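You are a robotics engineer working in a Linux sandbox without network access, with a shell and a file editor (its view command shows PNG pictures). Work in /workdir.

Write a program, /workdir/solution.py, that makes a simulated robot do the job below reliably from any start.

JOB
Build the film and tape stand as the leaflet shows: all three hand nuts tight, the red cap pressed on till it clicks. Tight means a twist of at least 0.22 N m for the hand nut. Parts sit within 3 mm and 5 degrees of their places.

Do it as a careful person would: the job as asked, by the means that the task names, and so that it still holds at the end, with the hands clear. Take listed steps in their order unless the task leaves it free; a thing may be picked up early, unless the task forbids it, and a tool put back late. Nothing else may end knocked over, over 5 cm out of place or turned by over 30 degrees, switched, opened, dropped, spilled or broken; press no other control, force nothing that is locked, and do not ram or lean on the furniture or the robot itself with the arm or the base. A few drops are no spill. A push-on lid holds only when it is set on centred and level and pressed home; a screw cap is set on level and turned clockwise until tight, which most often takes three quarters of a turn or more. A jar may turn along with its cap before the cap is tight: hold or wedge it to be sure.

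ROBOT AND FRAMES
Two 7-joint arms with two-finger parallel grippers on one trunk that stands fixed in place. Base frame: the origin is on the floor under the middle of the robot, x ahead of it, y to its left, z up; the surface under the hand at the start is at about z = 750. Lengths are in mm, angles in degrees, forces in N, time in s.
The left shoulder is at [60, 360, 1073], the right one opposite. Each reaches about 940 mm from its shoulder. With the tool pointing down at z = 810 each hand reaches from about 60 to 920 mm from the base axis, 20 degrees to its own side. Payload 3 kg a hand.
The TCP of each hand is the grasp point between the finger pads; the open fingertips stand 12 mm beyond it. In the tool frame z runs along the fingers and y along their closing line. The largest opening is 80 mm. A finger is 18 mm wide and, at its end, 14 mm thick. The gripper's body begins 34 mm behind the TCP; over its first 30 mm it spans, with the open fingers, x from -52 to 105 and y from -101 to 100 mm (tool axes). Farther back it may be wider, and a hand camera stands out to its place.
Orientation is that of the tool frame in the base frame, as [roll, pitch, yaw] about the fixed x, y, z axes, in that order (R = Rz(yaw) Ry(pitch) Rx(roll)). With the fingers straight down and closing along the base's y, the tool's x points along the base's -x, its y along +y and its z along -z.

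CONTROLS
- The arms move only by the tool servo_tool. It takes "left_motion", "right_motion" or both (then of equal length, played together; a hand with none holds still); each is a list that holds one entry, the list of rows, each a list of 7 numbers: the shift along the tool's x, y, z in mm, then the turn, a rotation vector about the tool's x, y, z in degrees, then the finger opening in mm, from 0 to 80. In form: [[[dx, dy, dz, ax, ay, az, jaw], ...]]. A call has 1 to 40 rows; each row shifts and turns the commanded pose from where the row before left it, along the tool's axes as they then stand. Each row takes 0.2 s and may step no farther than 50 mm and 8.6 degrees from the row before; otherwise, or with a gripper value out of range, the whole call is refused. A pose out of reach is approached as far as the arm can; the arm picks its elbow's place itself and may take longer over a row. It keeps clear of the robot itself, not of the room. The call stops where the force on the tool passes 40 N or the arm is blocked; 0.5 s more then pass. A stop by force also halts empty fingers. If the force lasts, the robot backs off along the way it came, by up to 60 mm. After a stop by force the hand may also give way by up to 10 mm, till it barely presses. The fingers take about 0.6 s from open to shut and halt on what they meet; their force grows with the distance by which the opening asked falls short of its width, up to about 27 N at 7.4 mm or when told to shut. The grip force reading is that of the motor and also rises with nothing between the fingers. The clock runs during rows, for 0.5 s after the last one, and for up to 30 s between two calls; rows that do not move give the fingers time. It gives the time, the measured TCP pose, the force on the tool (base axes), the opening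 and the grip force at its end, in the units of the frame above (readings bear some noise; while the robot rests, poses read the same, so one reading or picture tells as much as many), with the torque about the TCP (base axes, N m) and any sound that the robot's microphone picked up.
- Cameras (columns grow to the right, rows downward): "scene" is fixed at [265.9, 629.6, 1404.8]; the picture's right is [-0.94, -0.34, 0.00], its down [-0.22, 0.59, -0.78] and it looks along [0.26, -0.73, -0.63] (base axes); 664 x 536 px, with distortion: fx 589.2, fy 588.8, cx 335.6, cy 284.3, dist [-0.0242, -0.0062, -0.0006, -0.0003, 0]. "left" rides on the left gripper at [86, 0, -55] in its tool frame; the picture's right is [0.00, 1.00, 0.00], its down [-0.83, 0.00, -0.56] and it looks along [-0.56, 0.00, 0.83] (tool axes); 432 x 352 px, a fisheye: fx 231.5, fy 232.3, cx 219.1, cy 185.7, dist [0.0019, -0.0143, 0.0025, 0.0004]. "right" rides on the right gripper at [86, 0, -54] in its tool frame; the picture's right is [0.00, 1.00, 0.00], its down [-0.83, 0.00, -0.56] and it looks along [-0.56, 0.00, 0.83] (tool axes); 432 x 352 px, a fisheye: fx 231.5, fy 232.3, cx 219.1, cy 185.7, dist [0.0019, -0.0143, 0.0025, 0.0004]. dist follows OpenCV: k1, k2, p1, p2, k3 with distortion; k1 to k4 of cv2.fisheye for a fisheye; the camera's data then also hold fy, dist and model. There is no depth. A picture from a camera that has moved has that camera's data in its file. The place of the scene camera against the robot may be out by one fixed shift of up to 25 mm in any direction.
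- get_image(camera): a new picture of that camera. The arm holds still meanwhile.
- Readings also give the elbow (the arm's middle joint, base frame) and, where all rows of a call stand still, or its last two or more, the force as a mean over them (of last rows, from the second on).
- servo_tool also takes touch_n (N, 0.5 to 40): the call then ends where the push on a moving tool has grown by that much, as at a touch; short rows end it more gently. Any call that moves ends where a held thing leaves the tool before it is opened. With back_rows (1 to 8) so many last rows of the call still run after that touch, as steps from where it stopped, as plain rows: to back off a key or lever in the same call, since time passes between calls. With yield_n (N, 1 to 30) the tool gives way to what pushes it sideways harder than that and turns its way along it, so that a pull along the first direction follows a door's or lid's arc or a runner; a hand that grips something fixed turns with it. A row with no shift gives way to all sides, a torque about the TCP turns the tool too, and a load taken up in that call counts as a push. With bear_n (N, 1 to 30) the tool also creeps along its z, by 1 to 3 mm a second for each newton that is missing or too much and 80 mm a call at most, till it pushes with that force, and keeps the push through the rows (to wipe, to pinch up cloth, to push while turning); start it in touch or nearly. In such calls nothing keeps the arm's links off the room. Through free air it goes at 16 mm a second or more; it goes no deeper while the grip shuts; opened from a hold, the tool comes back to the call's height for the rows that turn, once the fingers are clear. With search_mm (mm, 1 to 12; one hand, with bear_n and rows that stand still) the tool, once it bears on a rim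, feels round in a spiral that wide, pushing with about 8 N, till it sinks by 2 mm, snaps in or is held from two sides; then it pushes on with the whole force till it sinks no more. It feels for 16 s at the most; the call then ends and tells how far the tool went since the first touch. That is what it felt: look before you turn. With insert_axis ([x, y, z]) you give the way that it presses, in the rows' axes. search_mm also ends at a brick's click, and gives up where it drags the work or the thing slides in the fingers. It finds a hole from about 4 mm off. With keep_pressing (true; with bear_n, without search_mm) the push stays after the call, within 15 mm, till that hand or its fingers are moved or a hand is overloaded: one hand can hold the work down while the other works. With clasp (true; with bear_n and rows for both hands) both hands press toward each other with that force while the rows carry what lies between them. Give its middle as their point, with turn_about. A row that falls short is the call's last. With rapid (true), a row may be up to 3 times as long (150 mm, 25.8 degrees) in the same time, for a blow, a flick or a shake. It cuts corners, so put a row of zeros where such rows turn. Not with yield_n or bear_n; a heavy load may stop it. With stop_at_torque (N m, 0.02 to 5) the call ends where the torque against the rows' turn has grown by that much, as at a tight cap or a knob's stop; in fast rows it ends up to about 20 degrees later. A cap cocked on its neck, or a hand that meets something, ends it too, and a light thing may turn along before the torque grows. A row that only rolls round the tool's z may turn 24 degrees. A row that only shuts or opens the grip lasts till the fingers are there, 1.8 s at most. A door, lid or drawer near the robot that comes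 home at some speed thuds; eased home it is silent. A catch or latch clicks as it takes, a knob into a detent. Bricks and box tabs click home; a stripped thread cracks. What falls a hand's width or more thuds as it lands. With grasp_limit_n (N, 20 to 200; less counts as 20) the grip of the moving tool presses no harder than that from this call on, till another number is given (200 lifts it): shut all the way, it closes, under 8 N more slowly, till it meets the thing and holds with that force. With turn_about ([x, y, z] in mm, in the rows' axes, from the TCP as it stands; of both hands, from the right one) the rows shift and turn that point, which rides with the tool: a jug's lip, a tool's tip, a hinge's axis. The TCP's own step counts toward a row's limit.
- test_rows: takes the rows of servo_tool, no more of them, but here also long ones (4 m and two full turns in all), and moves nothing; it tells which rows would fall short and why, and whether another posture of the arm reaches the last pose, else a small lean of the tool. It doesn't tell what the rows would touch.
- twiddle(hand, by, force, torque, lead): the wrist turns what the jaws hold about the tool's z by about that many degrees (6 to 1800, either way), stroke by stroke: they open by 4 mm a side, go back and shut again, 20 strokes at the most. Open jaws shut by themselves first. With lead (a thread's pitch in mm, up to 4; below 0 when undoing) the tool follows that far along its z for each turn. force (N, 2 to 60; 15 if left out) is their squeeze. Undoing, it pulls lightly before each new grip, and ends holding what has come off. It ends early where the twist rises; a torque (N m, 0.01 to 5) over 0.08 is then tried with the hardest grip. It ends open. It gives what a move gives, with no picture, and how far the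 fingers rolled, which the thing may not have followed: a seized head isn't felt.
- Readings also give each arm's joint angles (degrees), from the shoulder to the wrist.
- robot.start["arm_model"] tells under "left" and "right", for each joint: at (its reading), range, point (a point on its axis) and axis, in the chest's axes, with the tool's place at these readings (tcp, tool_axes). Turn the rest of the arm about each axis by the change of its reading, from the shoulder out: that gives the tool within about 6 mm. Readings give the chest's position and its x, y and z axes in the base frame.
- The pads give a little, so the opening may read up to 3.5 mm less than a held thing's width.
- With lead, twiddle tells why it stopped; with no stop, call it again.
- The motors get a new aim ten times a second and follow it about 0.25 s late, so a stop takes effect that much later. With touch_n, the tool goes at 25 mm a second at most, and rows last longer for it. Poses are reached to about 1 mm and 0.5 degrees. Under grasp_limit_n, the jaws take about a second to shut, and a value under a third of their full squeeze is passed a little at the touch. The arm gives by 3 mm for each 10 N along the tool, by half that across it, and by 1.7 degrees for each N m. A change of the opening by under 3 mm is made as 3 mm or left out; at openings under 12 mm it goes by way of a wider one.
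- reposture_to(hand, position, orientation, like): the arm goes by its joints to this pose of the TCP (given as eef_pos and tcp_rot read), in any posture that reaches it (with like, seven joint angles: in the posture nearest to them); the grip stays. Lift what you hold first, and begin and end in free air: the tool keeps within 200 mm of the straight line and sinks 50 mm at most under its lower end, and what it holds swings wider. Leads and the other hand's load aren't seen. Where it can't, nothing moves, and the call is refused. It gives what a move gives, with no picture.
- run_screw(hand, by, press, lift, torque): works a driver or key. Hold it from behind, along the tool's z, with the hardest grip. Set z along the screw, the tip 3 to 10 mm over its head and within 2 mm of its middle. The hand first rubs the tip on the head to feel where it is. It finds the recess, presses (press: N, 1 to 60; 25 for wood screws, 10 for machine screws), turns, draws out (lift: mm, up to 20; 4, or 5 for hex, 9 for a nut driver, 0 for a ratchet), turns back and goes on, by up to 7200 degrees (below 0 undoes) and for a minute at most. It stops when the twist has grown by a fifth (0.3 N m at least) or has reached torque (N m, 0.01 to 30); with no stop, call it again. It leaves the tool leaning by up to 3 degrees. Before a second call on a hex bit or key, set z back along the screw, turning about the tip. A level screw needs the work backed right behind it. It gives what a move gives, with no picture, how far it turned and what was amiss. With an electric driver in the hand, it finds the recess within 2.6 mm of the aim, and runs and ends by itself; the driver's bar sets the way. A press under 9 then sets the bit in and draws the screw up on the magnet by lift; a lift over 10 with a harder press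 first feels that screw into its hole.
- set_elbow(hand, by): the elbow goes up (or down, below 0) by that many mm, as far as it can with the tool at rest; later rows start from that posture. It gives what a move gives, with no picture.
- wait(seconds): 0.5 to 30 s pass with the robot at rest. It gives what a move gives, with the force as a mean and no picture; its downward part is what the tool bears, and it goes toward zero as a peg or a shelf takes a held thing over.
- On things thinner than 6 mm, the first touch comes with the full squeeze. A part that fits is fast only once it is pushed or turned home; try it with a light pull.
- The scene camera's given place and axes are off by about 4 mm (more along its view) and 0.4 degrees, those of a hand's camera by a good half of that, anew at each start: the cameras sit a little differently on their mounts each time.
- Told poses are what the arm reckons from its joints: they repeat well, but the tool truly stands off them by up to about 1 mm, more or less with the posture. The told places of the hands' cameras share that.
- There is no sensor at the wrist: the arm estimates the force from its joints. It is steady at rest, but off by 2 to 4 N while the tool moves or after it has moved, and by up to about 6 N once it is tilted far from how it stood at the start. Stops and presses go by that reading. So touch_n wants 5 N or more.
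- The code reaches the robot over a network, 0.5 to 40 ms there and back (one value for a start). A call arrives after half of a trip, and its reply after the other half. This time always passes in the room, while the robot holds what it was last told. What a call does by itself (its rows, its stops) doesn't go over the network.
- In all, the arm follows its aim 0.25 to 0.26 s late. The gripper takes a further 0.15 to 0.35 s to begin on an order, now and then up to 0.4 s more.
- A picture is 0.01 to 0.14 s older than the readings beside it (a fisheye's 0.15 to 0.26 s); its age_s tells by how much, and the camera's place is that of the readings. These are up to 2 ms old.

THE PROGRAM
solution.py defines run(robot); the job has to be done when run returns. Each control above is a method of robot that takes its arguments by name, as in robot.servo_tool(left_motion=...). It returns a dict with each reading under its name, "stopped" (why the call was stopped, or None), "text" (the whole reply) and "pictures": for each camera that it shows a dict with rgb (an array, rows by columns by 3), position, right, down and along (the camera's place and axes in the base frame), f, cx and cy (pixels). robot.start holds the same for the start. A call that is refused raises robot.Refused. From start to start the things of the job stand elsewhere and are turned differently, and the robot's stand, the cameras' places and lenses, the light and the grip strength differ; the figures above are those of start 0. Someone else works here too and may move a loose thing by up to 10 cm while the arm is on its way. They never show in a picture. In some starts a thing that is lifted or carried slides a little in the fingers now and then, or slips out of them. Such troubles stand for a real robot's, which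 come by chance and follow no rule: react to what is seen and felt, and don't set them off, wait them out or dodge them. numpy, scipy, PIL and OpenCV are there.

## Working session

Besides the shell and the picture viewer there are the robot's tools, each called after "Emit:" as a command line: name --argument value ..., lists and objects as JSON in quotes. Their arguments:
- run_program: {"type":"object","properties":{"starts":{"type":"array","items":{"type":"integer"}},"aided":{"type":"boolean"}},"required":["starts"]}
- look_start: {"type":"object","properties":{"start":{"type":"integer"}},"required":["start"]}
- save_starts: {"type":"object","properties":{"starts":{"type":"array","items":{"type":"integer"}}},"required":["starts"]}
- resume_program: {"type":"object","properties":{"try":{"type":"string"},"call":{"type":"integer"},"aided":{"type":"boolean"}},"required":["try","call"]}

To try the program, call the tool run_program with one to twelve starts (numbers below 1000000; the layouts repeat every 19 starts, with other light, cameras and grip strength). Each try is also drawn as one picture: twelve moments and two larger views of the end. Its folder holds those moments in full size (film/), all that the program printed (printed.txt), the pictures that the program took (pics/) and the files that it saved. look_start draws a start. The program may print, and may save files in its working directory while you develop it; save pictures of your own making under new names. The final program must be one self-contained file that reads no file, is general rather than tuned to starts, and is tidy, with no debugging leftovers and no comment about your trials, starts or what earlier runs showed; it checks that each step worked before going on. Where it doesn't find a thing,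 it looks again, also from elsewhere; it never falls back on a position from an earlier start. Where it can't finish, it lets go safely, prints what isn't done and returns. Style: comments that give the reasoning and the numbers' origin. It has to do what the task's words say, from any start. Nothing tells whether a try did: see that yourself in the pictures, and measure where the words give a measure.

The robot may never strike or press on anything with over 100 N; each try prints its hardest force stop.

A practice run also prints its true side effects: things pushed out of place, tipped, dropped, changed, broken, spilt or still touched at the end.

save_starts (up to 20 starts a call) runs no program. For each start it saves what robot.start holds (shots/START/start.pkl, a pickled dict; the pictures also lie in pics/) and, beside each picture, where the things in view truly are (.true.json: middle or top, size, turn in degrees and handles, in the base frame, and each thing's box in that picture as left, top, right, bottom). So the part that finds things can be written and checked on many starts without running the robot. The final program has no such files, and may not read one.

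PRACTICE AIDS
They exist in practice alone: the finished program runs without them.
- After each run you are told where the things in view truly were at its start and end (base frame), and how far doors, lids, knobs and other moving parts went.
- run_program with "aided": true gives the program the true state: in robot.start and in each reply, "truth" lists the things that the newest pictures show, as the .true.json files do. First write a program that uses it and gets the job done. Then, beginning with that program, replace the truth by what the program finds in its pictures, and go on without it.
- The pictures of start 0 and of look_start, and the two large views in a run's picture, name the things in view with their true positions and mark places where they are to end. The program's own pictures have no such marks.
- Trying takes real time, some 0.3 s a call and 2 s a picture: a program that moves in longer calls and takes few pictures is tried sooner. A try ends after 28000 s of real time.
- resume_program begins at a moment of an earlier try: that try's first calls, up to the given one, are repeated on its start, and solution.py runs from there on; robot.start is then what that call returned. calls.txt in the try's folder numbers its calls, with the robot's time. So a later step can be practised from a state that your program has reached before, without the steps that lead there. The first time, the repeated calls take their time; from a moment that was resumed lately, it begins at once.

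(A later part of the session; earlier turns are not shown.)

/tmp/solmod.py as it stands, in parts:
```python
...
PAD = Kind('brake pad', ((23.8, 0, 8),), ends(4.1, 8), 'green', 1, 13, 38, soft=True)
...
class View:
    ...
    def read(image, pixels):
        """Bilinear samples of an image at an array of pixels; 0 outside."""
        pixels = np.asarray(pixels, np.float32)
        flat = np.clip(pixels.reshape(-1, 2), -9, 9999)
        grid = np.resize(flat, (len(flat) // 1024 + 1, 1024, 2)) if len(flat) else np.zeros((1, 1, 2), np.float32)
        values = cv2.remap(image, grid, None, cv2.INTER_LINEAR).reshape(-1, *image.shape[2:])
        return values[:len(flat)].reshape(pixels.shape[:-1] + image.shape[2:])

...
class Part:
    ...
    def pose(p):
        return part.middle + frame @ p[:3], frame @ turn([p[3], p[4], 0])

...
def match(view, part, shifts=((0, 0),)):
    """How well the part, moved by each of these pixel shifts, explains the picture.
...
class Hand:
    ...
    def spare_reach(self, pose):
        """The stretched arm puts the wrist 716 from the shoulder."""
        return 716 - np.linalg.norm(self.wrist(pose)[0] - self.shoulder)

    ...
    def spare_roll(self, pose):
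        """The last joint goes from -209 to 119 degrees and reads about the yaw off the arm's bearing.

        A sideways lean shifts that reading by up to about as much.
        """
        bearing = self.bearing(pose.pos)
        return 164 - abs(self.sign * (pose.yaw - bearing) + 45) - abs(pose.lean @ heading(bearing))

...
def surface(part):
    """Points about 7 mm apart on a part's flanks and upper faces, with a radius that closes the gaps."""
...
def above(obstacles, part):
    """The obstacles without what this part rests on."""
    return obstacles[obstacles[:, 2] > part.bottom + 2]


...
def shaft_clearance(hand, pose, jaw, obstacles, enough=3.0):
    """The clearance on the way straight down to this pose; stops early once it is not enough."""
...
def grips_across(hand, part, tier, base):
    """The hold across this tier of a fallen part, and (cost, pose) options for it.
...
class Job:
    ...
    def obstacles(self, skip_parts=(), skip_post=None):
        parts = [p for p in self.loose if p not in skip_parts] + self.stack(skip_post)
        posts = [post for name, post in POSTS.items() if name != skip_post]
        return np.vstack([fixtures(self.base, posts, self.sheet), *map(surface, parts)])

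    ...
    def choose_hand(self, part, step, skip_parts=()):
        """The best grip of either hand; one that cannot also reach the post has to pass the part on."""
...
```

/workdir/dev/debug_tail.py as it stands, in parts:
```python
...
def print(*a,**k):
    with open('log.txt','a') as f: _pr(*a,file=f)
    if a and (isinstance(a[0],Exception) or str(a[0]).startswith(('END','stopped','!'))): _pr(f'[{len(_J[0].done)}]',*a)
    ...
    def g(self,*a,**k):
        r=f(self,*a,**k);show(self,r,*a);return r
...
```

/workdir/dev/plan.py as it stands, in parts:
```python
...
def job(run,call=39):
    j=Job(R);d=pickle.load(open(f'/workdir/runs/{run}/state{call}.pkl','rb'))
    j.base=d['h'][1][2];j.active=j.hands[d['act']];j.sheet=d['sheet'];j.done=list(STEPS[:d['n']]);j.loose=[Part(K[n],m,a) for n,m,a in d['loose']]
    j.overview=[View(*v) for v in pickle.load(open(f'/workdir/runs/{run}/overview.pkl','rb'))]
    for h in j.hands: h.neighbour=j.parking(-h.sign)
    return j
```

View /workdir/pics/v.png

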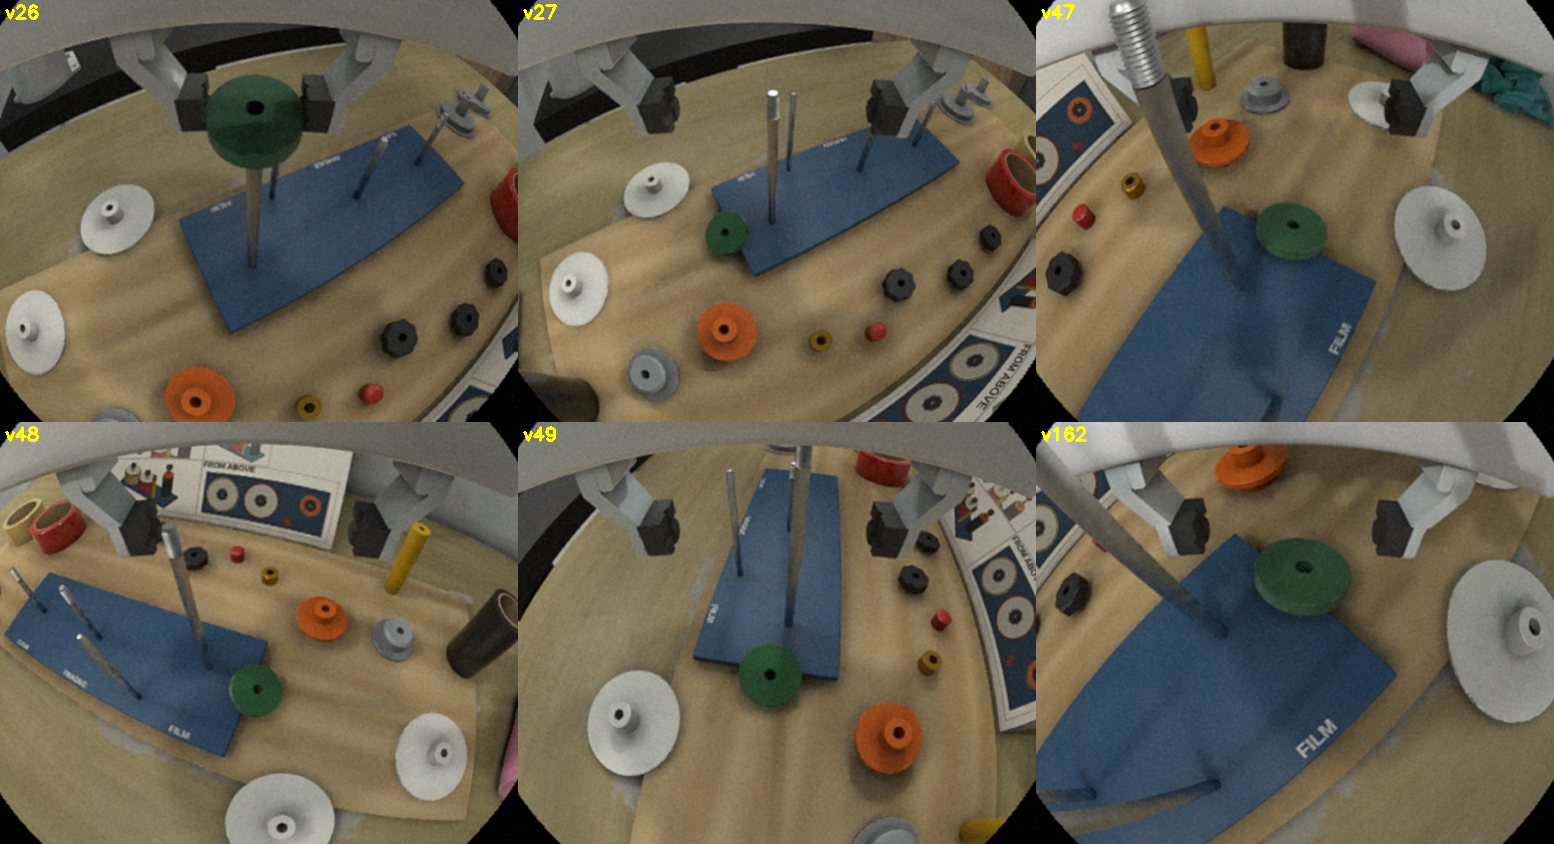

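```bash
cd /workdir && sed -n 278,332p src/h_job.py; cat src/b_kit.py; cat dev/plan.py
```

```text
            hand.move(hand.aim.raised(-13), step=1.5, touch_n=TOUCH - 2)
            pressed = hand.aim.raised(-1.5)
            hand.move(pressed, pressed.at(pressed.pos + shift), step=3, rest=1)
            hand.move(hand.aim.raised(40), step=10)
            part.middle = part.middle + shift

    def locate(self, hand, part, views):
        """Looks at the part below the hand and refits it, also to the last view.  Returns the views used."""
        kind, before, view = part.kind, part.middle, hand.look()
        self.refresh(view)
        moved = part.middle is not before
        views = [view] + ([] if moved else views[:1])
        # One view tells the height poorly, so the height found before is kept close.
        lean = 1 if kind.small else 5
        fit = fit_part(views, slide(view, part, 6), (3, 3, 3 if moved else 1, lean, lean), (5, 3, 2, 1.5))
        if fit.tilt < 3:    # on the board's edge a part leans by 4 degrees or more
            fit = fit_part(views, Part(kind, fit.middle), (3, 3, 1, 0.01, 0.01), (2, 1.5))
        if judge([view], fit).rating < 0.5:     # a nut in the hand's shadow rates 0.55, an empty place up to 0.47
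            raise Trouble(f'the {kind.name} is no longer where it was')
        part.middle, part.axis = fit.middle, fit.axis
        return views

    def approach(self, part, step):
        """Brings a hand over the part and looks, until the picture agrees with the planned grip."""
        views = []
        for _ in range(10):
            choice = self.choose_hand(part, step)
            if choice is None:
                self.make_way(part)
                views = []
                continue
            hand, hover = choice.hand, hover_over(choice.pose, part.kind)
            if views and hand is self.active and len(hand.aim.steps_to(hover, 7, 12)) == 1:
                return choice
            views = views if hand is self.active else []
            self.travel(hand, hover, jaw=choice.hold.opening)
            views = self.locate(hand, part, views)
        raise Trouble(f'no steady look at the {part.kind.name}')

    def grasp(self, hand, part, grip, hold):
        """Comes down round the part and grips it; the soft pad as lightly as the jaws can hold."""
        kind = part.kind
        hand.move(hover_over(grip, kind), jaw=hold.opening)
        # The fingertips end only a millimetre or two over a flange or the table, so the last of the way is slow.
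        hand.move(*map(grip.raised, (6, 4, 2.5, 1, 0)), step=5, rest=1, touch_n=TOUCH)
        if np.linalg.norm(hand.pose.pos - grip.pos) > 4:
            raise Trouble(f'the fingers met something on the way to the {kind.name}')
        hand.move(jaw=0, grasp_limit_n=20 if kind.soft else 200)
        if abs(hand.width - hold.width) > 4:
            hand.move(jaw=hold.opening)
            raise Trouble(f'the jaws missed the {kind.name}')
        hand.load, hand.hold = hand.pose.to_tool(part), hold
        hand.load.middle[1] = np.sign(hand.load.middle[1]) * hold.offset        # the jaws have centred it

    def pick(self, part, step):
# ---------------------------------------------------------------------------------------------
# The kit.  All sizes were measured in hand-camera pictures and with the jaws.
# ---------------------------------------------------------------------------------------------

@dataclass(frozen=True, eq=False)
class Kind:
    """A sort of part.  All are round about their bore; heights count from the foot."""
    name: str
    tiers: tuple        # stacked cylinders: (radius, from, to)
    rings: tuple        # further circles that show, such as the bore's ends: (radius, height)
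    colour: str
    count: int
    grip: float         # height of the TCP when the part is gripped
    width: float        # what the jaws read on it
    wall: float = 0.0   # a roll too wide for the jaws is taken by its wall, this far off centre
    soft: bool = False

    @property
    def height(self):
        return self.tiers[-1][2]

    @property
    def radius(self):
        return max(tier[0] for tier in self.tiers)

    @property
    def size(self):
        """The radius of the ball that holds it."""
        return np.hypot(self.radius, self.height / 2)

    @property
    def tipping(self):
        """The lean at which its centre of mass comes over the edge of its foot."""
        radii, lows, highs = np.array(self.tiers).T
        return np.degrees(np.arctan2(radii[0], np.average((lows + highs) / 2, weights=radii ** 2 * (highs - lows))))

    @property
    def small(self):
        """Too small for a lean to show in a picture, and it rarely has one."""
        return self.radius < 20

    @property
    def reversible(self):
        """A plain tube, open at both ends, is the same either way up."""
        return len(self.tiers) == 1 and len(self.rings) > 1


def ends(radius, height):
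    return (radius, 0), (radius, height)


# The fingertips stand 12 mm beyond the TCP, so a grip lies at least 13 mm over what is below.
HUB = Kind('tape hub', ((46, 0, 2.7), (37.2, 2.7, 15), (34.5, 15, 18), (11, 18, 53)), ends(4.2, 53), 'grey', 2, 54, 21.6)
RED_ROLL = Kind('red tape roll', ((49.8, 0, 48),), ends(40.8, 48) + ends(38, 48), 'red', 1, 50.5, 12.4, wall=44)
CLEAR_ROLL = Kind('clear tape roll', ((49.8, 0, 48),), ends(38, 48), 'tan', 1, 50.5, 12.4, wall=44)
DISC = Kind('cover disc', ((45.8, 0, 2.7), (10.8, 2.7, 18.7)), ends(4.1, 18.7), 'white', 2, 17, 21.4)
PAD = Kind('brake pad', ((23.8, 0, 8),), ends(4.1, 8), 'green', 1, 13, 38, soft=True)
SEAT = Kind('film seat', ((27, 0, 4.7), (18.5, 4.7, 18), (15.7, 18, 21)), ends(4.1, 21), 'grey', 1, 19, 36.5)
FILM = Kind('black film roll', ((27.9, 0, 99.5),), ends(21.8, 99.5) + ends(19, 99.5), 'black', 1, 101, 55)
CONE = Kind('film cone', ((18.5, 0, 14.2), (27, 14.2, 18.3), (10.7, 18.3, 33)), ends(4.2, 33), 'orange', 1, 33, 20.2)
GUIDE = Kind('film guide', ((10.9, 0, 100),), ends(3.1, 100), 'yellow', 1, 96, 21.4)
SPACER = Kind('brass spacer', ((9.9, 0, 14),), ends(4.1, 14), 'yellow', 1, 13.5, 19.5)
CAP = Kind('pin cap', ((8.8, 0, 15),), ((3, 0),), 'red', 1, 15, 17.1)
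NUT = Kind('hand nut', ((9, 0, 6.5), (16.7, 6.5, 15.8), (15.4, 15.8, 17)), ends(4.3, 17), 'black', 3, 17.5, 32.2)
KINDS = (HUB, RED_ROLL, CLEAR_ROLL, DISC, PAD, SEAT, FILM, CONE, GUIDE, SPACER, CAP, NUT)

# The base: a blue plate with four posts (x, y from the middle of its top, radius, height).
PLATE = np.array([60.0, 172.0, 10.0])       # half depth, half width, thickness
POSTS = {'clear': (0.0, 115.0, 4.0, 84.5), 'fragile': (0.0, 3.0, 4.0, 84.5),
         'pin': (-40.0, -78.0, 3.0, 111.0), 'film': (15.0, -128.0, 4.0, 159.5)}

# The leaflet's steps: the part, its post, and the height of its foot over the plate when home.
# The middle nut comes first, as the camera swings close by the tall post while it is turned.
STEPS = ((PAD, 'film', 0), (HUB, 'fragile', 0), (HUB, 'clear', 0),
         (SEAT, 'film', 8), (RED_ROLL, 'fragile', 3), (CLEAR_ROLL, 'clear', 3),
         (FILM, 'film', 13), (DISC, 'clear', 53), (DISC, 'fragile', 53),
         (GUIDE, 'pin', 0), (CONE, 'film', 99),
         (CAP, 'pin', 101), (SPACER, 'film', 132),
         (NUT, 'fragile', 72), (NUT, 'clear', 72), (NUT, 'film', 146))

TABLE_Z = 750.0         # from the job's text
SHEET = (420.0, 297.0)  # the leaflet is an A3 sheet that leans on a rest behind the kit
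BOARD = 6.0             # the kit lies on a board this thick, some parts half off its edge
FALLEN = 15.0           # those lean by up to 10 degrees; a part that leans more than this has fallen
# The workplace, in the plate's axes, as top views of it show.
BOARD_FRONT, BACK_WALL, RIGHT_WALL = -75.0, 430.0, -690.0


from rv import *
from solmod import *
np.set_printoptions(precision=1,suppress=True,linewidth=200)
class R:
    start={s+k:v for s,g in(('left',1),('right',-1)) for k,v in (('_eef_pos',[400,430*g,1070]),('_tcp_rot',[180,0,180]),('_joint angles',[0]*7),('_gripper_width',80))}
def job(run,call=39):
    j=Job(R);d=pickle.load(open(f'/workdir/runs/{run}/state{call}.pkl','rb'))
    j.base=d['h'][1][2];j.active=j.hands[d['act']];j.sheet=d['sheet'];j.done=list(STEPS[:d['n']]);j.loose=[Part(K[n],m,a) for n,m,a in d['loose']]
    j.overview=[View(*v) for v in pickle.load(open(f'/workdir/runs/{run}/overview.pkl','rb'))]
    for h in j.hands: h.neighbour=j.parking(-h.sign)
    return j
```

```bash
cd /workdir && cat > /tmp/padstat.py <<'EOF'
import re,glob
rows=[]
for f in sorted(glob.glob('runs/0[345]*/log.txt')):
    L=open(f).read().split('\n')
    try:
        i0=[i for i,l in enumerate(L) if l.startswith('STEP 0 ')][0]
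    except IndexError: continue
    i1=[i for i,l in enumerate(L) if l.startswith('STEP 1 ')]
    i1=i1[0] if i1 else len(L)
    seq=[]
    for l in L[i0:i1]:
        m=re.match(r'\s+[rl] t=\d+ c\d+ (\w+) \[\s*([-\d.]+)\s+([-\d.]+)\s+([-\d.]+)\s*\].*? w([\d.]+) g([\d.]+)\s*(.*)',l)
        if m and float(m.group(4))>925 and float(m.group(4))<950:
            seq.append((m.group(1),float(m.group(2)),float(m.group(3)),float(m.group(4)),m.group(7)))
        if l.startswith('RISE') and seq:
            z=[s[3] for s in seq if s[0]!='jaw']
            desc=' '.join(f"{s[0][0]}{s[3]-z[0]:+.1f}{'' if s[0]!='search' else ':'+s[4][:3]}" for s in seq if s[0]!='jaw')
            last=[s for s in seq if s[0]!='jaw'][-1]
            mid=[(seq[0][1]+seq[1][1])/2,(seq[0][2]+seq[1][2])/2]
            print(f[5:-8],desc,'| moved %.1f %.1f'%(last[1]-mid[0],last[2]-mid[1]),seq[-1][4],l)
            seq=[]
EOF
python3 /tmp/padstat.py | awk '{print}' | cut -c1-150 | tail -125
```

```text
031_start57 t+0.0 t-0.3 t-0.7 s-0.2:d f t-0.6 s-1.0:d f | moved -1.1 -1.1 thud RISE -2.4
031_start58 t+0.0 t-0.1 t-0.2 s-0.2: t-0.7 | moved -0.9 1.0  RISE -2.5
031_start59 t+0.0 t+0.0 t-4.3 | moved -0.3 0.2  RISE 0.9
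031_start60 t+0.0 t-0.1 t-0.1 s-0.5:d f t-2.4 | moved 0.1 -0.3 thud RISE -0.9
031_start61 t+0.0 t-0.1 t-0.3 s-4.0:d f | moved -4.9 2.7 thud RISE None
031_start62 t+0.0 t+0.1 t-0.4 | moved 0.0 0.2 ose now lies on the row's line, as far along as the tool got  RISE -2.5
031_start63 t+0.0 t+0.0 t-0.6 | moved 0.1 -0.3  RISE -1.9
031_start64 t+0.0 t-0.1 t+0.0 | moved 0.1 0.4 ose now lies on the row's line, as far along as the tool got  RISE -0.7
031_start65 t+0.0 t+0.1 t-0.5 s-1.6:d f | moved 0.4 1.0  RISE 0.5
031_start66 t+0.0 t+0.1 t-0.1 s-0.4:d f t-0.1 s-1.0:d f | moved -1.3 -0.4 thud RISE -2.2
031_start67 t+0.0 t-0.7 t-0.6 t-1.4 t-0.4 t-1.1 t-0.6 t-1.1 | moved 2.1 2.7 ose now lies on the row's line, as far along as the tool got  RISE None
031_start67 t+0.0 t+0.0 t-0.5 | moved 0.7 0.5 ose now lies on the row's line, as far along as the tool got  RISE -0.8
031_start75 t+0.0 t+0.1 t-0.6 | moved 0.2 -0.4  RISE -2.7
037_start68 t+0.0 t-0.2 t-0.1 s-1.2:d f | moved -1.5 1.6  RISE -2.5
037_start69 t+0.0 t-0.1 t-0.2 s-1.1:d f | moved -0.4 -0.1  RISE -2.5
037_start70 t+0.0 t-0.3 t-0.9 | moved -0.2 -0.5  RISE -1.2
037_start71 t+0.0 t-0.1 t-0.2 | moved -0.4 -0.1 ose now lies on the row's line, as far along as the tool got  RISE -2.4
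037_start72 t+0.0 t+0.1 t-0.7 | moved -0.2 0.5  RISE 1.2
037_start73 t+0.0 t+0.2 t-0.5 | moved 0.8 -0.4 thud RISE -1.2
037_start74 t+0.0 t+0.0 t-0.6 | moved -0.4 -0.5  RISE -1.0
037_start79 t+0.0 t+0.3 t-0.6 | moved -0.1 0.1  RISE -1.0
037_start80 t+0.0 t+0.0 t-0.3 s-0.8:d f | moved 1.4 1.2  RISE -2.4
037_start84 t+0.0 t-0.3 t-1.0 | moved -0.4 0.3 thud RISE -1.7
037_start85 t+0.0 t-0.2 t-0.1 s-0.8:d f | moved -0.6 0.8  RISE -3.2
037_start94 t+0.0 t-0.1 t-0.7 | moved -0.5 -0.5 thud RISE -2.6
045_start76 t+0.0 t-0.1 t-0.6 s-0.8:d f | moved -0.4 -0.6  RISE 0.1
045_start77 t+0.0 t-0.2 t-0.9 | moved 0.0 0.8 thud RISE -1.8
045_start78 t+0.0 t+0.1 t-0.5 s-0.4:d f t-0.2 s-0.6:d f | moved 0.1 -1.3  RISE 1.3
045_start81 t+0.0 t+0.2 t-0.5 | moved 0.1 0.7  RISE -2.9
045_start82 t+0.0 t+0.0 t-0.2 s-0.8:d f | moved -0.5 -1.4  RISE -2.2
045_start83 t+0.0 t+0.2 t-6.0 | moved -0.6 -1.0  RISE -1.6
045_start86 t+0.0 t+0.0 t+0.1 s-1.6:d f | moved -1.3 1.0  RISE -0.4
045_start87 t+0.0 t+0.1 t+0.1 s-0.6:d f | moved -1.6 -0.2 thud RISE None
045_start87 t+0.0 t+0.2 t+0.1 s-0.9:d f | moved -1.5 -1.2  RISE 0.5
045_start88 t+0.0 t+0.0 t-1.0 | moved -0.0 0.0  RISE -2.3
045_start89 t+0.0 t+0.0 t-0.4 s-0.3:d f t-0.6 | moved 0.4 -0.7 thud RISE -0.3
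045_start90 t+0.0 t-0.1 t-0.7 | moved -0.4 -1.0  RISE -2.3
045_start91 t+0.0 t+0.0 t-5.6 | moved 0.2 -0.8 thud RISE 0.5
047_start100 t+0.0 t-0.3 t-0.7 s-0.3:d f t-1.0 | moved -0.4 -0.6  RISE -1.6
047_start101 t+0.0 t-0.4 t-5.1 | moved -0.7 -0.2 thud RISE -1.4
047_start102 t+0.0 t+0.3 t-0.7 | moved 0.8 -1.0 thud RISE -1.7
047_start103 t+0.0 t+0.2 t+0.2 s-1.2:d f | moved -1.9 1.2  RISE -2.4
047_start104 t+0.0 t-0.2 t-0.1 s-1.2:d f | moved -0.9 -0.7  RISE -3.1
047_start92 t+0.0 t+0.1 t+0.0 s-1.0:d f | moved -0.5 0.2  RISE -1.6
047_start93 t+0.0 t+0.1 t-0.1 s-0.8:d f | moved -1.8 -1.4  RISE -1.2
047_start95 t+0.0 t+0.3 t+0.2 s-0.1:d f t+0.2 s-0.2:d f t-0.4 s-0.3:d f t-0.1 t+0.0 t+0.0 s-0.6:d f t+0.0 s-0.2:d f t-0.2 s-0.6:d f t+0.1 t-0.1 t-0.3 
047_start96 t+0.0 t+0.0 t-0.8 | moved -0.5 -0.2  RISE -2.4
047_start97 t+0.0 t+0.0 t-1.1 | moved -0.8 0.9 thud RISE -1.5
047_start98 t+0.0 t+0.0 t-0.3 s-0.6:d f | moved -0.9 -0.6  RISE 1.0
047_start99 t+0.0 t+0.1 t+0.1 | moved 0.2 -1.2 ose now lies on the row's line, as far along as the tool got  RISE -0.1
049_start105 t+0.0 t+0.3 t+0.0 s-1.2:d f | moved 0.8 0.1 d from two sides; the commanded pose is now the measured one  RISE None
049_start105 t+0.0 t-0.2 t-0.8 | moved 0.0 -0.5  RISE -0.0
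049_start106 t+0.0 t+0.1 t+0.0 | moved 0.0 -1.2 ose now lies on the row's line, as far along as the tool got  RISE -1.7
049_start107 t+0.0 t-0.1 t-0.8 | moved -0.4 -0.3  RISE -2.2
049_start108 t+0.0 t-0.2 t-1.0 | moved 0.2 -0.1 thud RISE -1.7
049_start109 t+0.0 t-0.2 t-0.7 s-0.7:d f t-0.3 s-0.7:d f t+0.1 s-1.0:d f | moved -0.2 -0.2  RISE -1.9
049_start110 t+0.0 t-0.2 t-0.8 | moved 0.1 0.0 thud RISE 0.2
049_start111 t+0.0 t+0.1 t-0.1 s-0.6:d f | moved -0.3 -1.3  RISE -2.1
049_start112 t+0.0 t+0.1 t-5.3 | moved -0.5 -0.3 thud RISE -2.9
049_start113 t+0.0 t-0.2 t-0.1 s-0.9:d f | moved -1.6 0.8  RISE 1.4
049_start120 t+0.0 t+0.0 t-0.2 s-0.5:d f t-0.7 | moved -0.0 0.0  RISE -2.4
049_start121 t+0.0 t+0.1 t-0.3 s-0.6:d f | moved 0.3 -1.0  RISE -2.3
049_start122 t+0.0 t+0.1 t-0.2 s-0.7:d f | moved -1.5 -1.8  RISE -2.7
050_start113 t+0.0 t+0.1 t+0.0 s-1.1:d f | moved -0.8 -0.0  RISE -0.6
050_start120 t+0.0 t-0.3 t-0.6 s-0.3:d f t-0.6 s-1.0:d f | moved -2.3 -1.0 d from two sides; the commanded pose is now the measured one  RISE None
050_start120 t+0.0 t+0.1 t-0.5 s-0.4:d f t-0.6 | moved 0.1 0.8  RISE -1.2
050_start28 t+0.0 t-0.3 t-0.6 s-0.7:d f t-0.6 s-0.4:d f t-1.0 | moved -0.2 0.6  RISE -2.4
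050_start65 t+0.0 t-0.3 t+0.1 s-0.4:d f t-0.3 s-0.7:d f t-0.9 | moved -0.2 -0.0  RISE -2.1
050_start66 t+0.0 t+0.0 t-0.2 | moved -0.1 -0.2 ose now lies on the row's line, as far along as the tool got  RISE -1.8
050_start70 t+0.0 t-0.1 t-0.7 | moved -0.5 -0.0 thud RISE -0.7
050_start72 t+0.0 t+0.1 t-0.8 | moved -0.0 0.3  RISE -0.1
050_start76 t+0.0 t-0.1 t-0.7 | moved 0.9 -1.1  RISE -0.3
050_start77 t+0.0 t-0.1 t-0.6 | moved -0.0 0.2 ose now lies on the row's line, as far along as the tool got  RISE -3.1
050_start84 t+0.0 t+0.2 t-0.7 | moved -0.9 0.2  RISE -0.1
052_start115 t+0.0 t+0.0 t-0.6 | moved -1.2 -0.8  RISE -2.5
052_start116 t+0.0 t+0.0 t-0.6 | moved -0.7 -0.6 thud RISE 0.6
052_start117 t+0.0 t+0.2 t-0.8 | moved -0.8 0.1  RISE 1.3
052_start118 t+0.0 t-0.2 t-0.3 s-0.2:d f t+0.0 s-0.6:d f t-0.3 s-0.8:d f | moved -0.7 1.4  RISE -2.6
052_start119 t+0.0 t-0.1 t-0.8 | moved -0.6 -0.2  RISE -2.6
052_start123 t+0.0 t-0.1 t-0.2 s-0.8:d f | moved -2.0 1.3 thud RISE 0.2
052_start124 t+0.0 t+0.1 t+0.0 s-1.4:d f | moved -0.7 -1.1  RISE -0.3
052_start125 t+0.0 t+0.0 t-0.4 s-0.9:d f | moved -1.1 -0.2  RISE -2.4
052_start126 t+0.0 t+0.2 t+0.0 | moved 0.1 -0.8 ose now lies on the row's line, as far along as the tool got  RISE -1.4
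052_start127 t+0.0 t+0.0 t+0.0 s-0.8:d f | moved -0.2 -1.0  RISE -1.8
052_start128 t+0.0 t-0.2 t-1.0 | moved -0.9 -0.1  RISE -1.5
053_start114 t+0.0 t-0.2 t-0.8 | moved -0.5 1.0 thud RISE 0.6
055_start129 t+0.0 t-0.2 t-0.9 | moved -0.0 -0.1 thud RISE 0.1
055_start130 t+0.0 t-0.2 t+0.1 s-0.9:d f | moved 0.6 -2.0 thud RISE -3.2
055_start131 t+0.0 t-0.1 t-0.1 s-0.7:d f | moved -1.5 -0.8 thud RISE -0.8
055_start132 t+0.0 t+0.2 t-0.2 s-0.7:d f | moved -0.5 0.8  RISE 0.1
055_start133 t+0.0 t+0.1 t-0.8 | moved 0.4 0.9  RISE -0.2
055_start134 t+0.0 t-0.1 t-0.7 | moved 0.3 0.7  RISE -2.0
055_start135 t+0.0 t+0.2 t-0.3 s-0.5:d f | moved -0.6 -0.7 thud RISE None
055_start136 t+0.0 t+0.0 t-0.4 s-0.8:d f | moved 0.5 -1.1  RISE 0.5
055_start137 t+0.0 t-0.4 t-0.7 s-0.7:d f t-0.3 s-0.6:d f t-0.8 | moved 0.5 0.5  RISE 0.2
055_start138 t+0.0 t-0.1 t-0.1 | moved 0.3 0.2 ose now lies on the row's line, as far along as the tool got  RISE -2.4
055_start140 t+0.0 t-0.1 t-0.6 s-0.7:d f | moved -0.6 -0.0 thud RISE None
055_start140 t+0.0 t+0.2 t-0.6 | moved 0.2 -0.9  RISE -0.5
055_start141 t+0.0 t+0.2 t-0.1 | moved 0.2 -0.6 ose now lies on the row's line, as far along as the tool got  RISE -2.5
```

```bash
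cd /workdir && cat > /tmp/t1.py <<'EOF'
from plan import *
import time
j=job('055_start135')
j.base=np.array([622.8,10.5,766,-0.4])
pad=[p for p in j.loose if p.kind is PAD][0]
j.loose.remove(pad)
def ax(a,b):
    v=np.array([np.sin(np.radians(a)),np.sin(np.radians(b)),0]);v[2]=np.sqrt(1-v@v);return v
for m,a in [((628.5,-166.1,764.9),(-3.4,-9.2)),((628.4,-166.9,767.1),(-3.5,-23)),((628.3,-167.2,767.5),(2.5,.4)),((628.4,-166.4,765.7),(-4.1,-7.5)),((628.1,-165.7,765.5),(-4.7,-11.7)),((628.4,-166.9,767.5),(0,-20))]:
    p=Part(PAD,np.array(m),ax(*a)); j.loose.append(p)
    c=j.choose_hand(p,None)
    print(m,a,round(p.tilt),round(p.bottom,1),c and (c.hand.side,round(c.cost),c.pose.pos,round(c.pose.yaw),c.pose.lean))
    h=j.hands[1]
    obst=j.obstacles(skip_parts=(p,))
    hold,opts=grips_across(h,p,PAD.tiers[0],j.base)
    ob=np.vstack([above(obst,p), surface(p) - [0, 0, 0, 4]])
    g=sorted([(round(shaft_clearance(h,po,hold.opening,ob,-100),1),round(c),round(po.yaw),po.lean.round()) for c,po in opts if min(h.spare_reach(po),h.spare_roll(po))>=0],key=lambda t:-t[0])
    print('   ',len(opts),g[:5])
    j.loose.remove(p)
EOF
dev/py /tmp/t1.py; grep -n "def any_way_up" -A48 src/e_stray.py
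```

```text
(628.5, -166.1, 764.9) (-3.4, -9.2) 10 756.9 ('right', 118, array([ 627.8, -168. ,  776.7]), -50, array([39. , 20.4, -0. ]))
    293 [(np.float64(0.0), 22, 70, array([19., -7., -0.])), (np.float64(0.0), 24, 70, array([19., -7., -0.])), (np.float64(0.0), 26, 70, array([24., -9., -0.])), (np.float64(0.0), 26, 70, array([24., -9., -0.])), (np.float64(0.0), 36, 70, array([19., -7., -0.]))]
(628.4, -166.9, 767.1) (-3.5, -23) 23 754.0 None
    580 [(np.float64(0.0), 20, 83, array([23., -4.,  0.])), (np.float64(0.0), 18, 81, array([20., -3., -0.])), (np.float64(0.0), 20, 81, array([20., -3., -0.])), (np.float64(0.0), 18, 81, array([26., -4., -0.])), (np.float64(0.0), 18, 81, array([26., -4., -0.]))]
(628.3, -167.2, 767.5) (2.5, 0.4) 3 762.5 None
    126 [(np.float64(0.0), 55, 189, array([  5., -32.,   0.])), (np.float64(0.0), 55, 189, array([  5., -32.,   0.])), (np.float64(0.0), 55, 189, array([  5., -32.,   0.])), (np.float64(0.0), 55, 189, array([  5., -32.,   0.])), (np.float64(0.0), 55, 189, array([  5., -32.,   0.]))]
(628.4, -166.4, 765.7) (-4.1, -7.5) 9 758.2 ('right', 117, array([ 627.5, -168. ,  777.6]), -51, array([37.3, 19.6, -0. ]))
    286 [(np.float64(0.0), 28, 61, array([ 23., -12.,  -0.])), (np.float64(0.0), 28, 61, array([ 23., -12.,  -0.])), (np.float64(0.0), 42, 61, array([ 23., -12.,  -0.])), (np.float64(0.0), 42, 61, array([ 23., -12.,  -0.])), (np.float64(0.0), 42, 61, array([ 23., -12.,  -0.]))]
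(628.1, -165.7, 765.5) (-4.7, -11.7) 13 756.4 ('right', 81, array([ 627.3, -167.8,  775.4]), -42, array([17.1,  1.3, -0. ]))
    293 [(np.float64(0.0), 24, 68, array([ 24., -10.,  -0.])), (np.float64(0.0), 24, 68, array([ 24., -10.,  -0.])), (np.float64(0.0), 38, 68, array([ 24., -10.,  -0.])), (np.float64(0.0), 38, 68, array([ 24., -10.,  -0.])), (np.float64(0.0), 38, 68, array([ 24., -10.,  -0.]))]
(628.4, -166.9, 767.5) (0, -20) 20 755.6 None
    585 [(np.float64(0.3), 20, 83, array([20., -0.,  0.])), (np.float64(0.1), 20, 104, array([20., -0.,  0.])), (np.float64(0.0), 16, 90, array([20., -0., -0.])), (np.float64(0.0), 18, 90, array([20., -0., -0.])), (np.float64(0.0), 20, 90, array([26., -0., -0.]))]
52:def any_way_up(views, kind, spot, known, sheet):
53-    """The part near this spot that fits the views best, tried in every attitude, about 22 degrees apart.
54-
55-    Each trial climbs to where its silhouette covers the most of the colour; its edges then decide.
56-    """
57-    size, sights = kind.size, []
58-    for view in views:
59-        line = np.linspace(-1, 1, 36) * (1.7 * size + 10) * view.focal[0] / np.linalg.norm(spot - view.eye)
60-        pixels = view.project(spot) + np.array(list(itertools.product(line, line)))
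61-        sights.append((view.eye, view.rays(pixels), view.read(stain(view, kind, known, sheet), pixels)))
62-
63-    def cover(part):
64-        frame, foot = part.frame, part.foot
65-        return sum(gain[ray_hits(kind.tiers, (eye - foot) @ frame, (eye - foot + rays) @ frame)].sum()
66-                   for eye, rays, gain in sights)
67-
68-    def climb(part):
69-        best = cover(part)
70-        for step in size * np.array([0.3, 0.3, 0.15, 0.15, 0.07, 0.04]):
71-            for move in np.vstack([np.eye(5), -np.eye(5)]) * step:
72-                axis = turn(part.frame @ [move[3], move[4], 0] * 30 / size) @ part.axis
73-                trial = Part(kind, part.middle + move[:3], axis)
74-                value = cover(trial)
75-                if value > best and trial.bottom > TABLE_Z - 2:
76-                    part, best = trial, value
77-        return part
78-
79-    fits = []
80-    for tilt in np.arange(0, 91 if kind.reversible else 181, 22.5):
81-        for bearing in np.linspace(0, 360, max(1, round(16 * np.sin(np.radians(tilt)))), endpoint=False):
82-            start = Part(kind, spot, turn(tilt * heading(bearing)) @ UP)
83-            start.middle = spot + UP * max(0, TABLE_Z - start.bottom)
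84-            fits.append(judge(views, fit_part(views, climb(start), (4, 4, 4, 12, 12), (5, 3, 2, 1.5))))
85-    # Parts mostly come to rest on an end or on their side, and never inside the table.
86-    best = max(fits, key=lambda p: p.evidence * (1 - 0.008 * min(abs((p.tilt + 45) % 90 - 45), 30))
87-               * ramp(p.bottom, TABLE_Z - 8, TABLE_Z - 2))
88-    best.axis = -best.axis if kind.reversible and best.tilt > 90 else best.axis
89-    if kind.small and not 20 < best.tilt < 160:
90-        level = Part(kind, best.middle, UP * np.sign(best.axis[2]))
91-        best = judge(views, fit_part(views, level, (3, 3, 3, 0.01, 0.01)))
92-    best.axis = closed_end(views, best) if kind is CAP else best.axis
93-    return best
94-
95-
```

```bash
cd /workdir && cat dev/planfall.py; cat dev/planall.py; cat src/f_hand.py
```

```text
from planall import *
rng=np.random.default_rng(int(sys.argv[1]))
Job.inspect=lambda j,p:None
for name,tilt in [(K2,int(t)) for a in sys.argv[2:] for n,t,c in [a.split(',')] for K2 in K if n in K2 for _ in range(int(c))]:
    kind=K[name];J=layout(int(rng.integers(19)));n=[s[0] for s in STEPS].index(kind);J.done=list(STEPS[:n])
    for s in STEPS[:n+1]: J.loose.remove(next(p for p in J.loose if p.kind is s[0]))
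    obs=J.obstacles()
    while True:
        p=Part(kind,J.base[:3]+[rng.uniform(-220,220),rng.uniform(-450,450),0],turn(tilt*heading(rng.uniform(0,360)))@UP);p.middle=p.middle+UP*(753-p.bottom)
        s=surface(p)
        if min(np.linalg.norm(obs[:,:2]-q[:2],axis=1).min() for q in s[::5])>6: break
    J.loose.append(p);J.active=J.hands[0];t0=time.time();out.clear();txt=f'{name} t{tilt} {(p.middle-J.base[:3])[:2].round()} '
    try:
        h=J.pick(p,STEPS[n]);
        r=J.choose_rest(h,False)
        txt+=f'w{h.hold.width:.0f} phi={angle_between(h.load.axis,-UP):.0f} foot={h.load.foot} -> tilt {r.to_world(h.load).tilt:.0f} at {r.pos} y{r.yaw:.0f} lean{r.lean[:2]}'
    except Trouble as t: txt+='FAIL '+str(t)
    print(txt,' '.join(out),f'{time.time()-t0:.0f}s',flush=True)
from plan import *
import json,time,glob
def layout(s):
    T={}
    for f in glob.glob(f'/workdir/shots/{s}/pics/*.true.json'):
        j=json.load(open(f));j=j if isinstance(j,list) else j.get('things',j)
        for t in j: T[(t['name'],*t['centre'])]=t
    J=Job(R);g=[t for t in T.values() if t['name']=='film guide'][0]['centre'];b=np.array([g[0]-190,g[1]+300,766,0.])
    J.base=b;[setattr(h,"neighbour",J.parking(-h.sign)) for h in J.hands];J.sheet=np.array([b[0]+233,b[1],0,28.]);J.loose=[Part(K[t['name']],np.array(t['centre'],float)) for t in T.values()];return J
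out=[]
def note(c,kind,tag=''):
    if c.cost>14 or tag: out.append(f"{tag}{kind.name.split()[-1]}:{c.hand.side[0]}({c.cost:.0f},y{c.pose.yaw:.0f},p{np.linalg.norm(c.pose.lean):.0f},s{c.hand.spare_reach(c.pose):.0f})")
def pick(j,part,step):
    for _ in range(5):
        c=j.choose_hand(part,step)
        if c: break
        j.make_way(part)
    note(c,part.kind,'' if step else 'CLEAR ');h=c.hand;j.active=h;h.aim=h.pose=j.source=c.pose;h.load=c.pose.to_tool(part);h.hold=c.hold;j.loose.remove(part);return h
def travel(j,h,g,jaw=None): h.aim=h.pose=g
def move(h,*g,**o):
    if g: h.aim=h.pose=g[-1]
    return {"stopped":None}
def drag(j,p,t,s): out.append(f'DRAG {s.round()} cost{t.cost:.0f} y{t.pose.yaw:.0f} p{np.linalg.norm(t.pose.lean):.0f}');p.middle=p.middle+s
Job.drag=drag
Job.pick=pick;Job.travel=travel;Hand.move=move;Hand.measure_load=lambda h:None;Job.plain=lambda j,s,r:True
_sd=Job.set_down
def sd(j,h,away=False):
    _sd(j,h,away);p=j.loose[-1];out.append(f'down{(p.middle-j.base[:3])[:2].round()}')
Job.set_down=sd
if __name__=='__main__':
  for s in map(int,sys.argv[1:]) if sys.argv[1:] else range(19):
    J=layout(s);out.clear();t0=time.time()
    try:
        for step in STEPS:
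            h=J.fetch(step);c=J.choose_place(h,h.load,step)
            if c.cost>14: note(c,step[0],'place ')
            h.aim=c.pose;h.load=None;J.done.append(step)
    except Trouble as t: out.append('FAIL '+str(t))
    print(s,f'{time.time()-t0:.0f}s',' '.join(out))
# ---------------------------------------------------------------------------------------------
# Moving a hand
# ---------------------------------------------------------------------------------------------

SHOULDER = np.array([60.0, 360.0, 1073.0])      # the left one, from the job's text
PALM = 32.0     # a post may reach this far past the TCP: the palm begins at 34


@dataclass(frozen=True, eq=False)
class Pose:
    """A tool pose: fingers down, turned by yaw (not wrapped), then leaned by a level rotation vector."""
    pos: np.ndarray
    yaw: float = 0.0
    lean: np.ndarray = field(default_factory=lambda: np.zeros(3))

    @classmethod
    def of(cls, pos, axes, near_yaw):
        lean = swing(-UP, axes[:, 2])
        flat = turn(-lean) @ axes @ DOWN
        yaw = np.degrees(np.arctan2(flat[1, 0], flat[0, 0]))
        return cls(np.asarray(pos, float), near_yaw + (yaw - near_yaw + 180) % 360 - 180, lean)

    @classmethod
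    def pitched(cls, pos, yaw, pitch):
        """Turned about the closing line, so that the fingertips point away from the camera's side."""
        return cls(np.asarray(pos, float), yaw, -pitch * heading(yaw + 90))

    @property
    def axes(self):
        return turn(self.lean) @ turn([0, 0, self.yaw]) @ DOWN

    def at(self, pos):
        return Pose(np.asarray(pos, float), self.yaw, self.lean)

    def raised(self, by):
        return self.at(self.pos + by * UP)

    def at_height(self, z):
        return self.raised(z - self.pos[2])

    def toward(self, goal, share):
        return Pose(*(a + share * (b - a) for a, b in
                      ((self.pos, goal.pos), (self.yaw, goal.yaw), (self.lean, goal.lean))))

    def steps_to(self, goal, length, angle):
        """Poses along the straight way to goal, at most this far and this many degrees apart."""
        turning = np.hypot(goal.yaw - self.yaw, np.linalg.norm(goal.lean - self.lean))
        count = max(1, int(np.ceil(max(np.linalg.norm(goal.pos - self.pos) / length, turning / angle))))
        return [self.toward(goal, (k + 1) / count) for k in range(count)]

    def to_world(self, part):
        return Part(part.kind, self.pos + self.axes @ part.middle, self.axes @ part.axis)

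    def to_tool(self, part):
        """The part in tool axes; of a plain tube, the end nearer to the palm counts as its top."""
        middle, axis = (part.middle - self.pos) @ self.axes, part.axis @ self.axes
        return Part(part.kind, middle, -axis if part.kind.reversible and axis @ (middle + PALM * UP) > 0 else axis)


EMPTY = 9.5     # jaws nearer than this hold no part: a post is 8 thick, and a roll's wall 12


class Hand:
    """One arm, its camera, and what it holds."""

    def __init__(self, robot, side):
        self.robot, self.side = robot, side
        self.sign = 1 if side == 'left' else -1
        self.shoulder = SHOULDER * [1, self.sign, 1]
        self.mount = np.zeros(6)
        self.wood = np.array([0.15, 0.3, 0.0])      # a first guess, until the board is seen
        self.load = None        # the held part, in tool axes
        self.hold = None        # how the jaws have taken it
        self.neighbour = None   # where the other hand waits while this one works
        self.clicked = False    # whether a click has been heard since this was last reset
        self.take(robot.start)
        self.aim, self.jaw = self.pose, min(80.0, self.width)

    def take(self, reply):
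        """Keeps the readings of a reply."""
        pos = np.array(reply[self.side + '_eef_pos'], float)
        axes = Rotation.from_euler('xyz', reply[self.side + '_tcp_rot'], degrees=True).as_matrix()
        self.pose = Pose.of(pos, axes, self.bearing(pos) + self.sign * reply[self.side + '_joint angles'][6])
        self.width = reply[self.side + '_gripper_width']
        # Upper arm and forearm roll by little in the usual posture, but can wind up from move to move.
        self.wound = max(abs(reply[self.side + '_joint angles'][k]) for k in (2, 4)) > 45
        self.clicked |= 'snap' in str(reply.get('heard'))

    @property
    def held(self):
        return self.pose.to_world(self.load)

    def bearing(self, pos):
        return np.degrees(np.arctan2(pos[1] - self.shoulder[1], pos[0] - self.shoulder[0]))

    def wrist(self, pose):
        """The sixth joint's middle, 207 behind the TCP and 88 toward the shoulder, and that direction."""
        along = pose.axes[:, 2]
        back = self.shoulder - pose.pos
        inward = unit(back - (back @ along) * along)
        return pose.pos - 207 * along + 88 * inward, inward

    def spare_reach(self, pose):
        """The stretched arm puts the wrist 716 from the shoulder."""
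        return 716 - np.linalg.norm(self.wrist(pose)[0] - self.shoulder)

    def cramped(self, pose):
        """Whether the elbow would be nearly shut, or the wrist so straight that a lean could flip it.

        Upper arm and forearm are 327 and 393 long, and the forearm's axis runs 12 degrees steeper.
        """
        span = self.wrist(pose)[0] - self.shoulder
        length, across = np.clip(np.linalg.norm(span), 100, 716), unit(np.cross(UP, span))
        dip = 12 + np.degrees(np.arccos((length ** 2 + 393 ** 2 - 327 ** 2) / (2 * length * 393)))
        forearm, along = turn(dip * across) @ unit(span), pose.axes[:, 2]
        bend = np.degrees(np.arctan2(np.cross(forearm, along) @ across, forearm @ along))
        return length < 240 or bend < min(15, 2 * np.linalg.norm(pose.lean) - 20)

    def crowds(self, pose):
        """Whether hand or wrist would come within 350 of the waiting hand: from about 300 on, the arm holds back."""
        return min(np.linalg.norm((spot - self.neighbour)[:2]) for spot in (pose.pos, pose.pos - 207 * pose.axes[:, 2])) < 350

    def spare_roll(self, pose):
        """The last joint goes from -209 to 119 degrees and reads about the yaw off the arm's bearing.

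        A sideways lean shifts that reading by up to about as much.
        """
        bearing = self.bearing(pose.pos)
        return 164 - abs(self.sign * (pose.yaw - bearing) + 45) - abs(pose.lean @ heading(bearing))

    def yaws(self, pos, step):
        """The yaws that the last joint allows at this place, with 15 degrees to spare."""
        return self.bearing(pos) - 45 * self.sign + np.arange(-149, 150, step)

    def move(self, *goals, jaw=None, step=45.0, rest=0, **options):
        """Goes straight through the goals, then rests for some rows.  Returns the last reply."""
        self.jaw = float(np.clip(self.jaw if jaw is None else jaw, 0, 80))
        rows, here = [], self.aim
        for goal in goals:
            for there in here.steps_to(goal, step, 7.5):
                shift = (there.pos - here.pos) @ here.axes
                rotation = Rotation.from_matrix(here.axes.T @ there.axes).as_rotvec(degrees=True)
                rows.append([*map(float, shift), *map(float, rotation), self.jaw])
                here = there
        rows += [[0.0] * 6 + [self.jaw]] * max(rest, 0 if rows else 1)
        for first in range(0, len(rows), 40):
            reply = self.robot.servo_tool(**{self.side + '_motion': [rows[first:first + 40]]}, **options)
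            self.take(reply)
            if reply['stopped']:
                break
        # Rows count from the commanded pose, which a stop or a press sets back to where the tool is.
        astray = np.linalg.norm(self.pose.pos - here.pos) > 2 or np.abs(self.pose.axes - here.axes).max() > 0.025
        self.aim = self.pose if reply['stopped'] or astray or 'bear_n' in options else here
        return reply

    def reposture(self, pos):
        """Takes the arm by its joints to its usual posture, elbow up and fingers down, at this place."""
        try:
            self.take(self.robot.reposture_to(hand=self.side, position=[*map(float, pos)],
                                              orientation=[180.0, 0.0, 180.0], like=[0, -20, 0, 148, 0, 50, 0]))
        except self.robot.Refused as refusal:
            raise Trouble(f'the {self.side} arm cannot take its usual posture') from refusal
        self.aim = self.pose

    def twiddle(self, **options):
        reply = self.robot.twiddle(hand=self.side, **options)
        self.take(reply)
        self.aim, self.jaw = self.pose, self.width
        return reply

    def look(self):
        picture = self.robot.get_image(camera=self.side)['pictures'][self.side]
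        return View(picture, self.pose.pos, self.pose.axes, self.width, self.mount, self.wood)

    def let_go(self, height, jaw):
        """Opens at least this far, gives the part time to settle, and rises to this height."""
        self.load = None
        self.move(jaw=max(self.jaw, jaw), rest=3)
        self.move(self.aim.at_height(height), step=20)

    def measure_load(self):
        """Looks how the part sits in the fingers, and returns the view.

        On a small part one view can hardly tell a slide down from a shift toward the camera or a
        swing about the closing line.  Gravity favours the slide; a swing is believed only where the
        slide fits badly: under 0.8, or under 0.9 for the pad, which rates 0.92 at the least.
        """
        held, axes = self.held, self.pose.axes
        kind = held.kind
        if self.width < EMPTY:
            raise Trouble(f'the {kind.name} has slipped out of the fingers')
        plain_view = self.look()
        view = plain_view.squeezed((self.width + 1) / (2 * kind.radius)) if kind.soft else plain_view

        def fit(sag, swung, spread):
            rotation = turn(swung * axes[:, 1])
            axis = rotation @ held.axis
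            start = Part(kind, self.pose.pos + rotation @ (held.middle - self.pose.pos) - sag * UP, axis)
            across = unit(np.cross(axes[:, 1], axis))
            frame = np.c_[across, np.cross(axis, across), axis]
            return judge([view], fit_part([view], start, spread, (7, 4, 2.5, 1.5, 1.5), frame))

        shift = 2 if kind.radius > 40 else 0.4
        best = max((fit(sag, 0, (shift, 0.7, 3, 0.4, 0.4)) for sag in (0, 4, 9)), key=lambda p: p.evidence)
        if best.rating < (0.9 if kind.soft else 0.8):
            swung = max((fit(0, a, (3, 1.5, 3, 1, 3)) for a in (0, 10, -10, 25, -25)), key=lambda p: p.evidence)
            best = swung if swung.rating > best.rating + 0.15 else best
        if best.rating > 0.45:      # chance gives about 0.3; then the last measure stands
            self.load = self.pose.to_tool(best)
        return plain_view
```

```bash
cd /workdir && grep -n "def over_plate" -A6 src/*.py; grep -n "class Part" -A45 src/*.py | cut -d- -f3- | head -70; cat dev/build.py; cat dev/ed.py; cp -r src /tmp/src_055
```

```text
src/d_base.py:19:def over_plate(base, points, margin=0.0):
src/d_base.py-20-    return np.all(np.abs(in_base(base, points)[..., :2]) < PLATE[:2] + margin, axis=-1)
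src/d_base.py-21-
src/d_base.py-22-
src/d_base.py-23-def rough_base(views):
src/d_base.py-24-    """The pose of the plate's rectangle that best covers the blue seen from above, or None."""
src/d_base.py-25-    cell = 3.0
src/e_parts.py:6:class Part:
    kind: Kind
    middle: np.ndarray
    axis: np.ndarray = field(default_factory=UP.copy)
    rating: float = 0.0
    evidence: float = 0.0

    @property
    def frame(self):
        return turn(swing(UP, self.axis))

    @property
    def foot(self):
        return self.middle - self.axis * self.kind.height / 2

    @property
    def tilt(self):
        return angle_between(self.axis, UP)

    @property
    def bottom(self):
        """The height of its lowest point."""
        return self.foot[2] + min(z * self.axis[2] - radius * np.hypot(*self.axis[:2])
                                  for radius, *heights in self.kind.tiers for z in heights)


def part_outline(view, kind, middle, frame):
    """Visible points and tangents in the part's own axes, about 2.5 pixels apart."""
    eye = (view.eye - middle) @ frame + UP * kind.height / 2
    points, tangents = round_outline(kind.tiers, kind.rings, eye, 2.5 * np.linalg.norm(eye) / view.focal[0])
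    return points - UP * kind.height / 2, tangents


def fit_part(views, part, spread, reaches=(3, 2, 1.5), frame=None):
    """The part's pose refined; spread is the prior on its shift along and tilt about the frame's axes."""
    frame = part.frame if frame is None else frame

    def pose(p):
        return part.middle + frame @ p[:3], frame @ turn([p[3], p[4], 0])

    def to_pixels(view, p, points):
        middle, axes = pose(p)
        return view.project(middle + points @ axes.T)

    p, _ = fit_outline(views, lambda view, p: part_outline(view, part.kind, *pose(p)), to_pixels,
                       np.zeros(5), spread, reaches)
import glob,sys
src=''.join(open(f).read() for f in sorted(glob.glob('/workdir/src/*.py')))
if 'final' not in sys.argv: src+=open('/workdir/dev/debug_tail.py').read()
for extra in sys.argv[1:]:
    if extra.endswith('.py'): src+=open(extra).read()
    if '@' in extra:
        run,call=extra.split('@');src+=f'\nJob.begin=lambda j:_restore(j,"{run}",{call})\n'
    if extra.startswith('n='): src+=f'\nSTEPS=STEPS[:{extra[2:]}]\n'
open('/workdir/solution.py','w').write(src);compile(src,'s','exec');print(src.count('\n'),'lines')
def sub(path,old,new,count=1):
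    p='/workdir/src/'+path.removesuffix('.py')+'.py';s=open(p).read()
    assert s.count(old)>=1,(path,old[:60])
    assert count!=1 or s.count(old)==1,(path,'ambiguous',old[:60])
    open(p,'w').write(s.replace(old,new))
def between(path,a,b,new):
    p='/workdir/src/'+path.removesuffix('.py')+'.py';s=open(p).read()
    i=s.index(a);j=s.index(b,i+1) if b else len(s)
    open(p,'w').write(s[:i]+new+s[j:])
```

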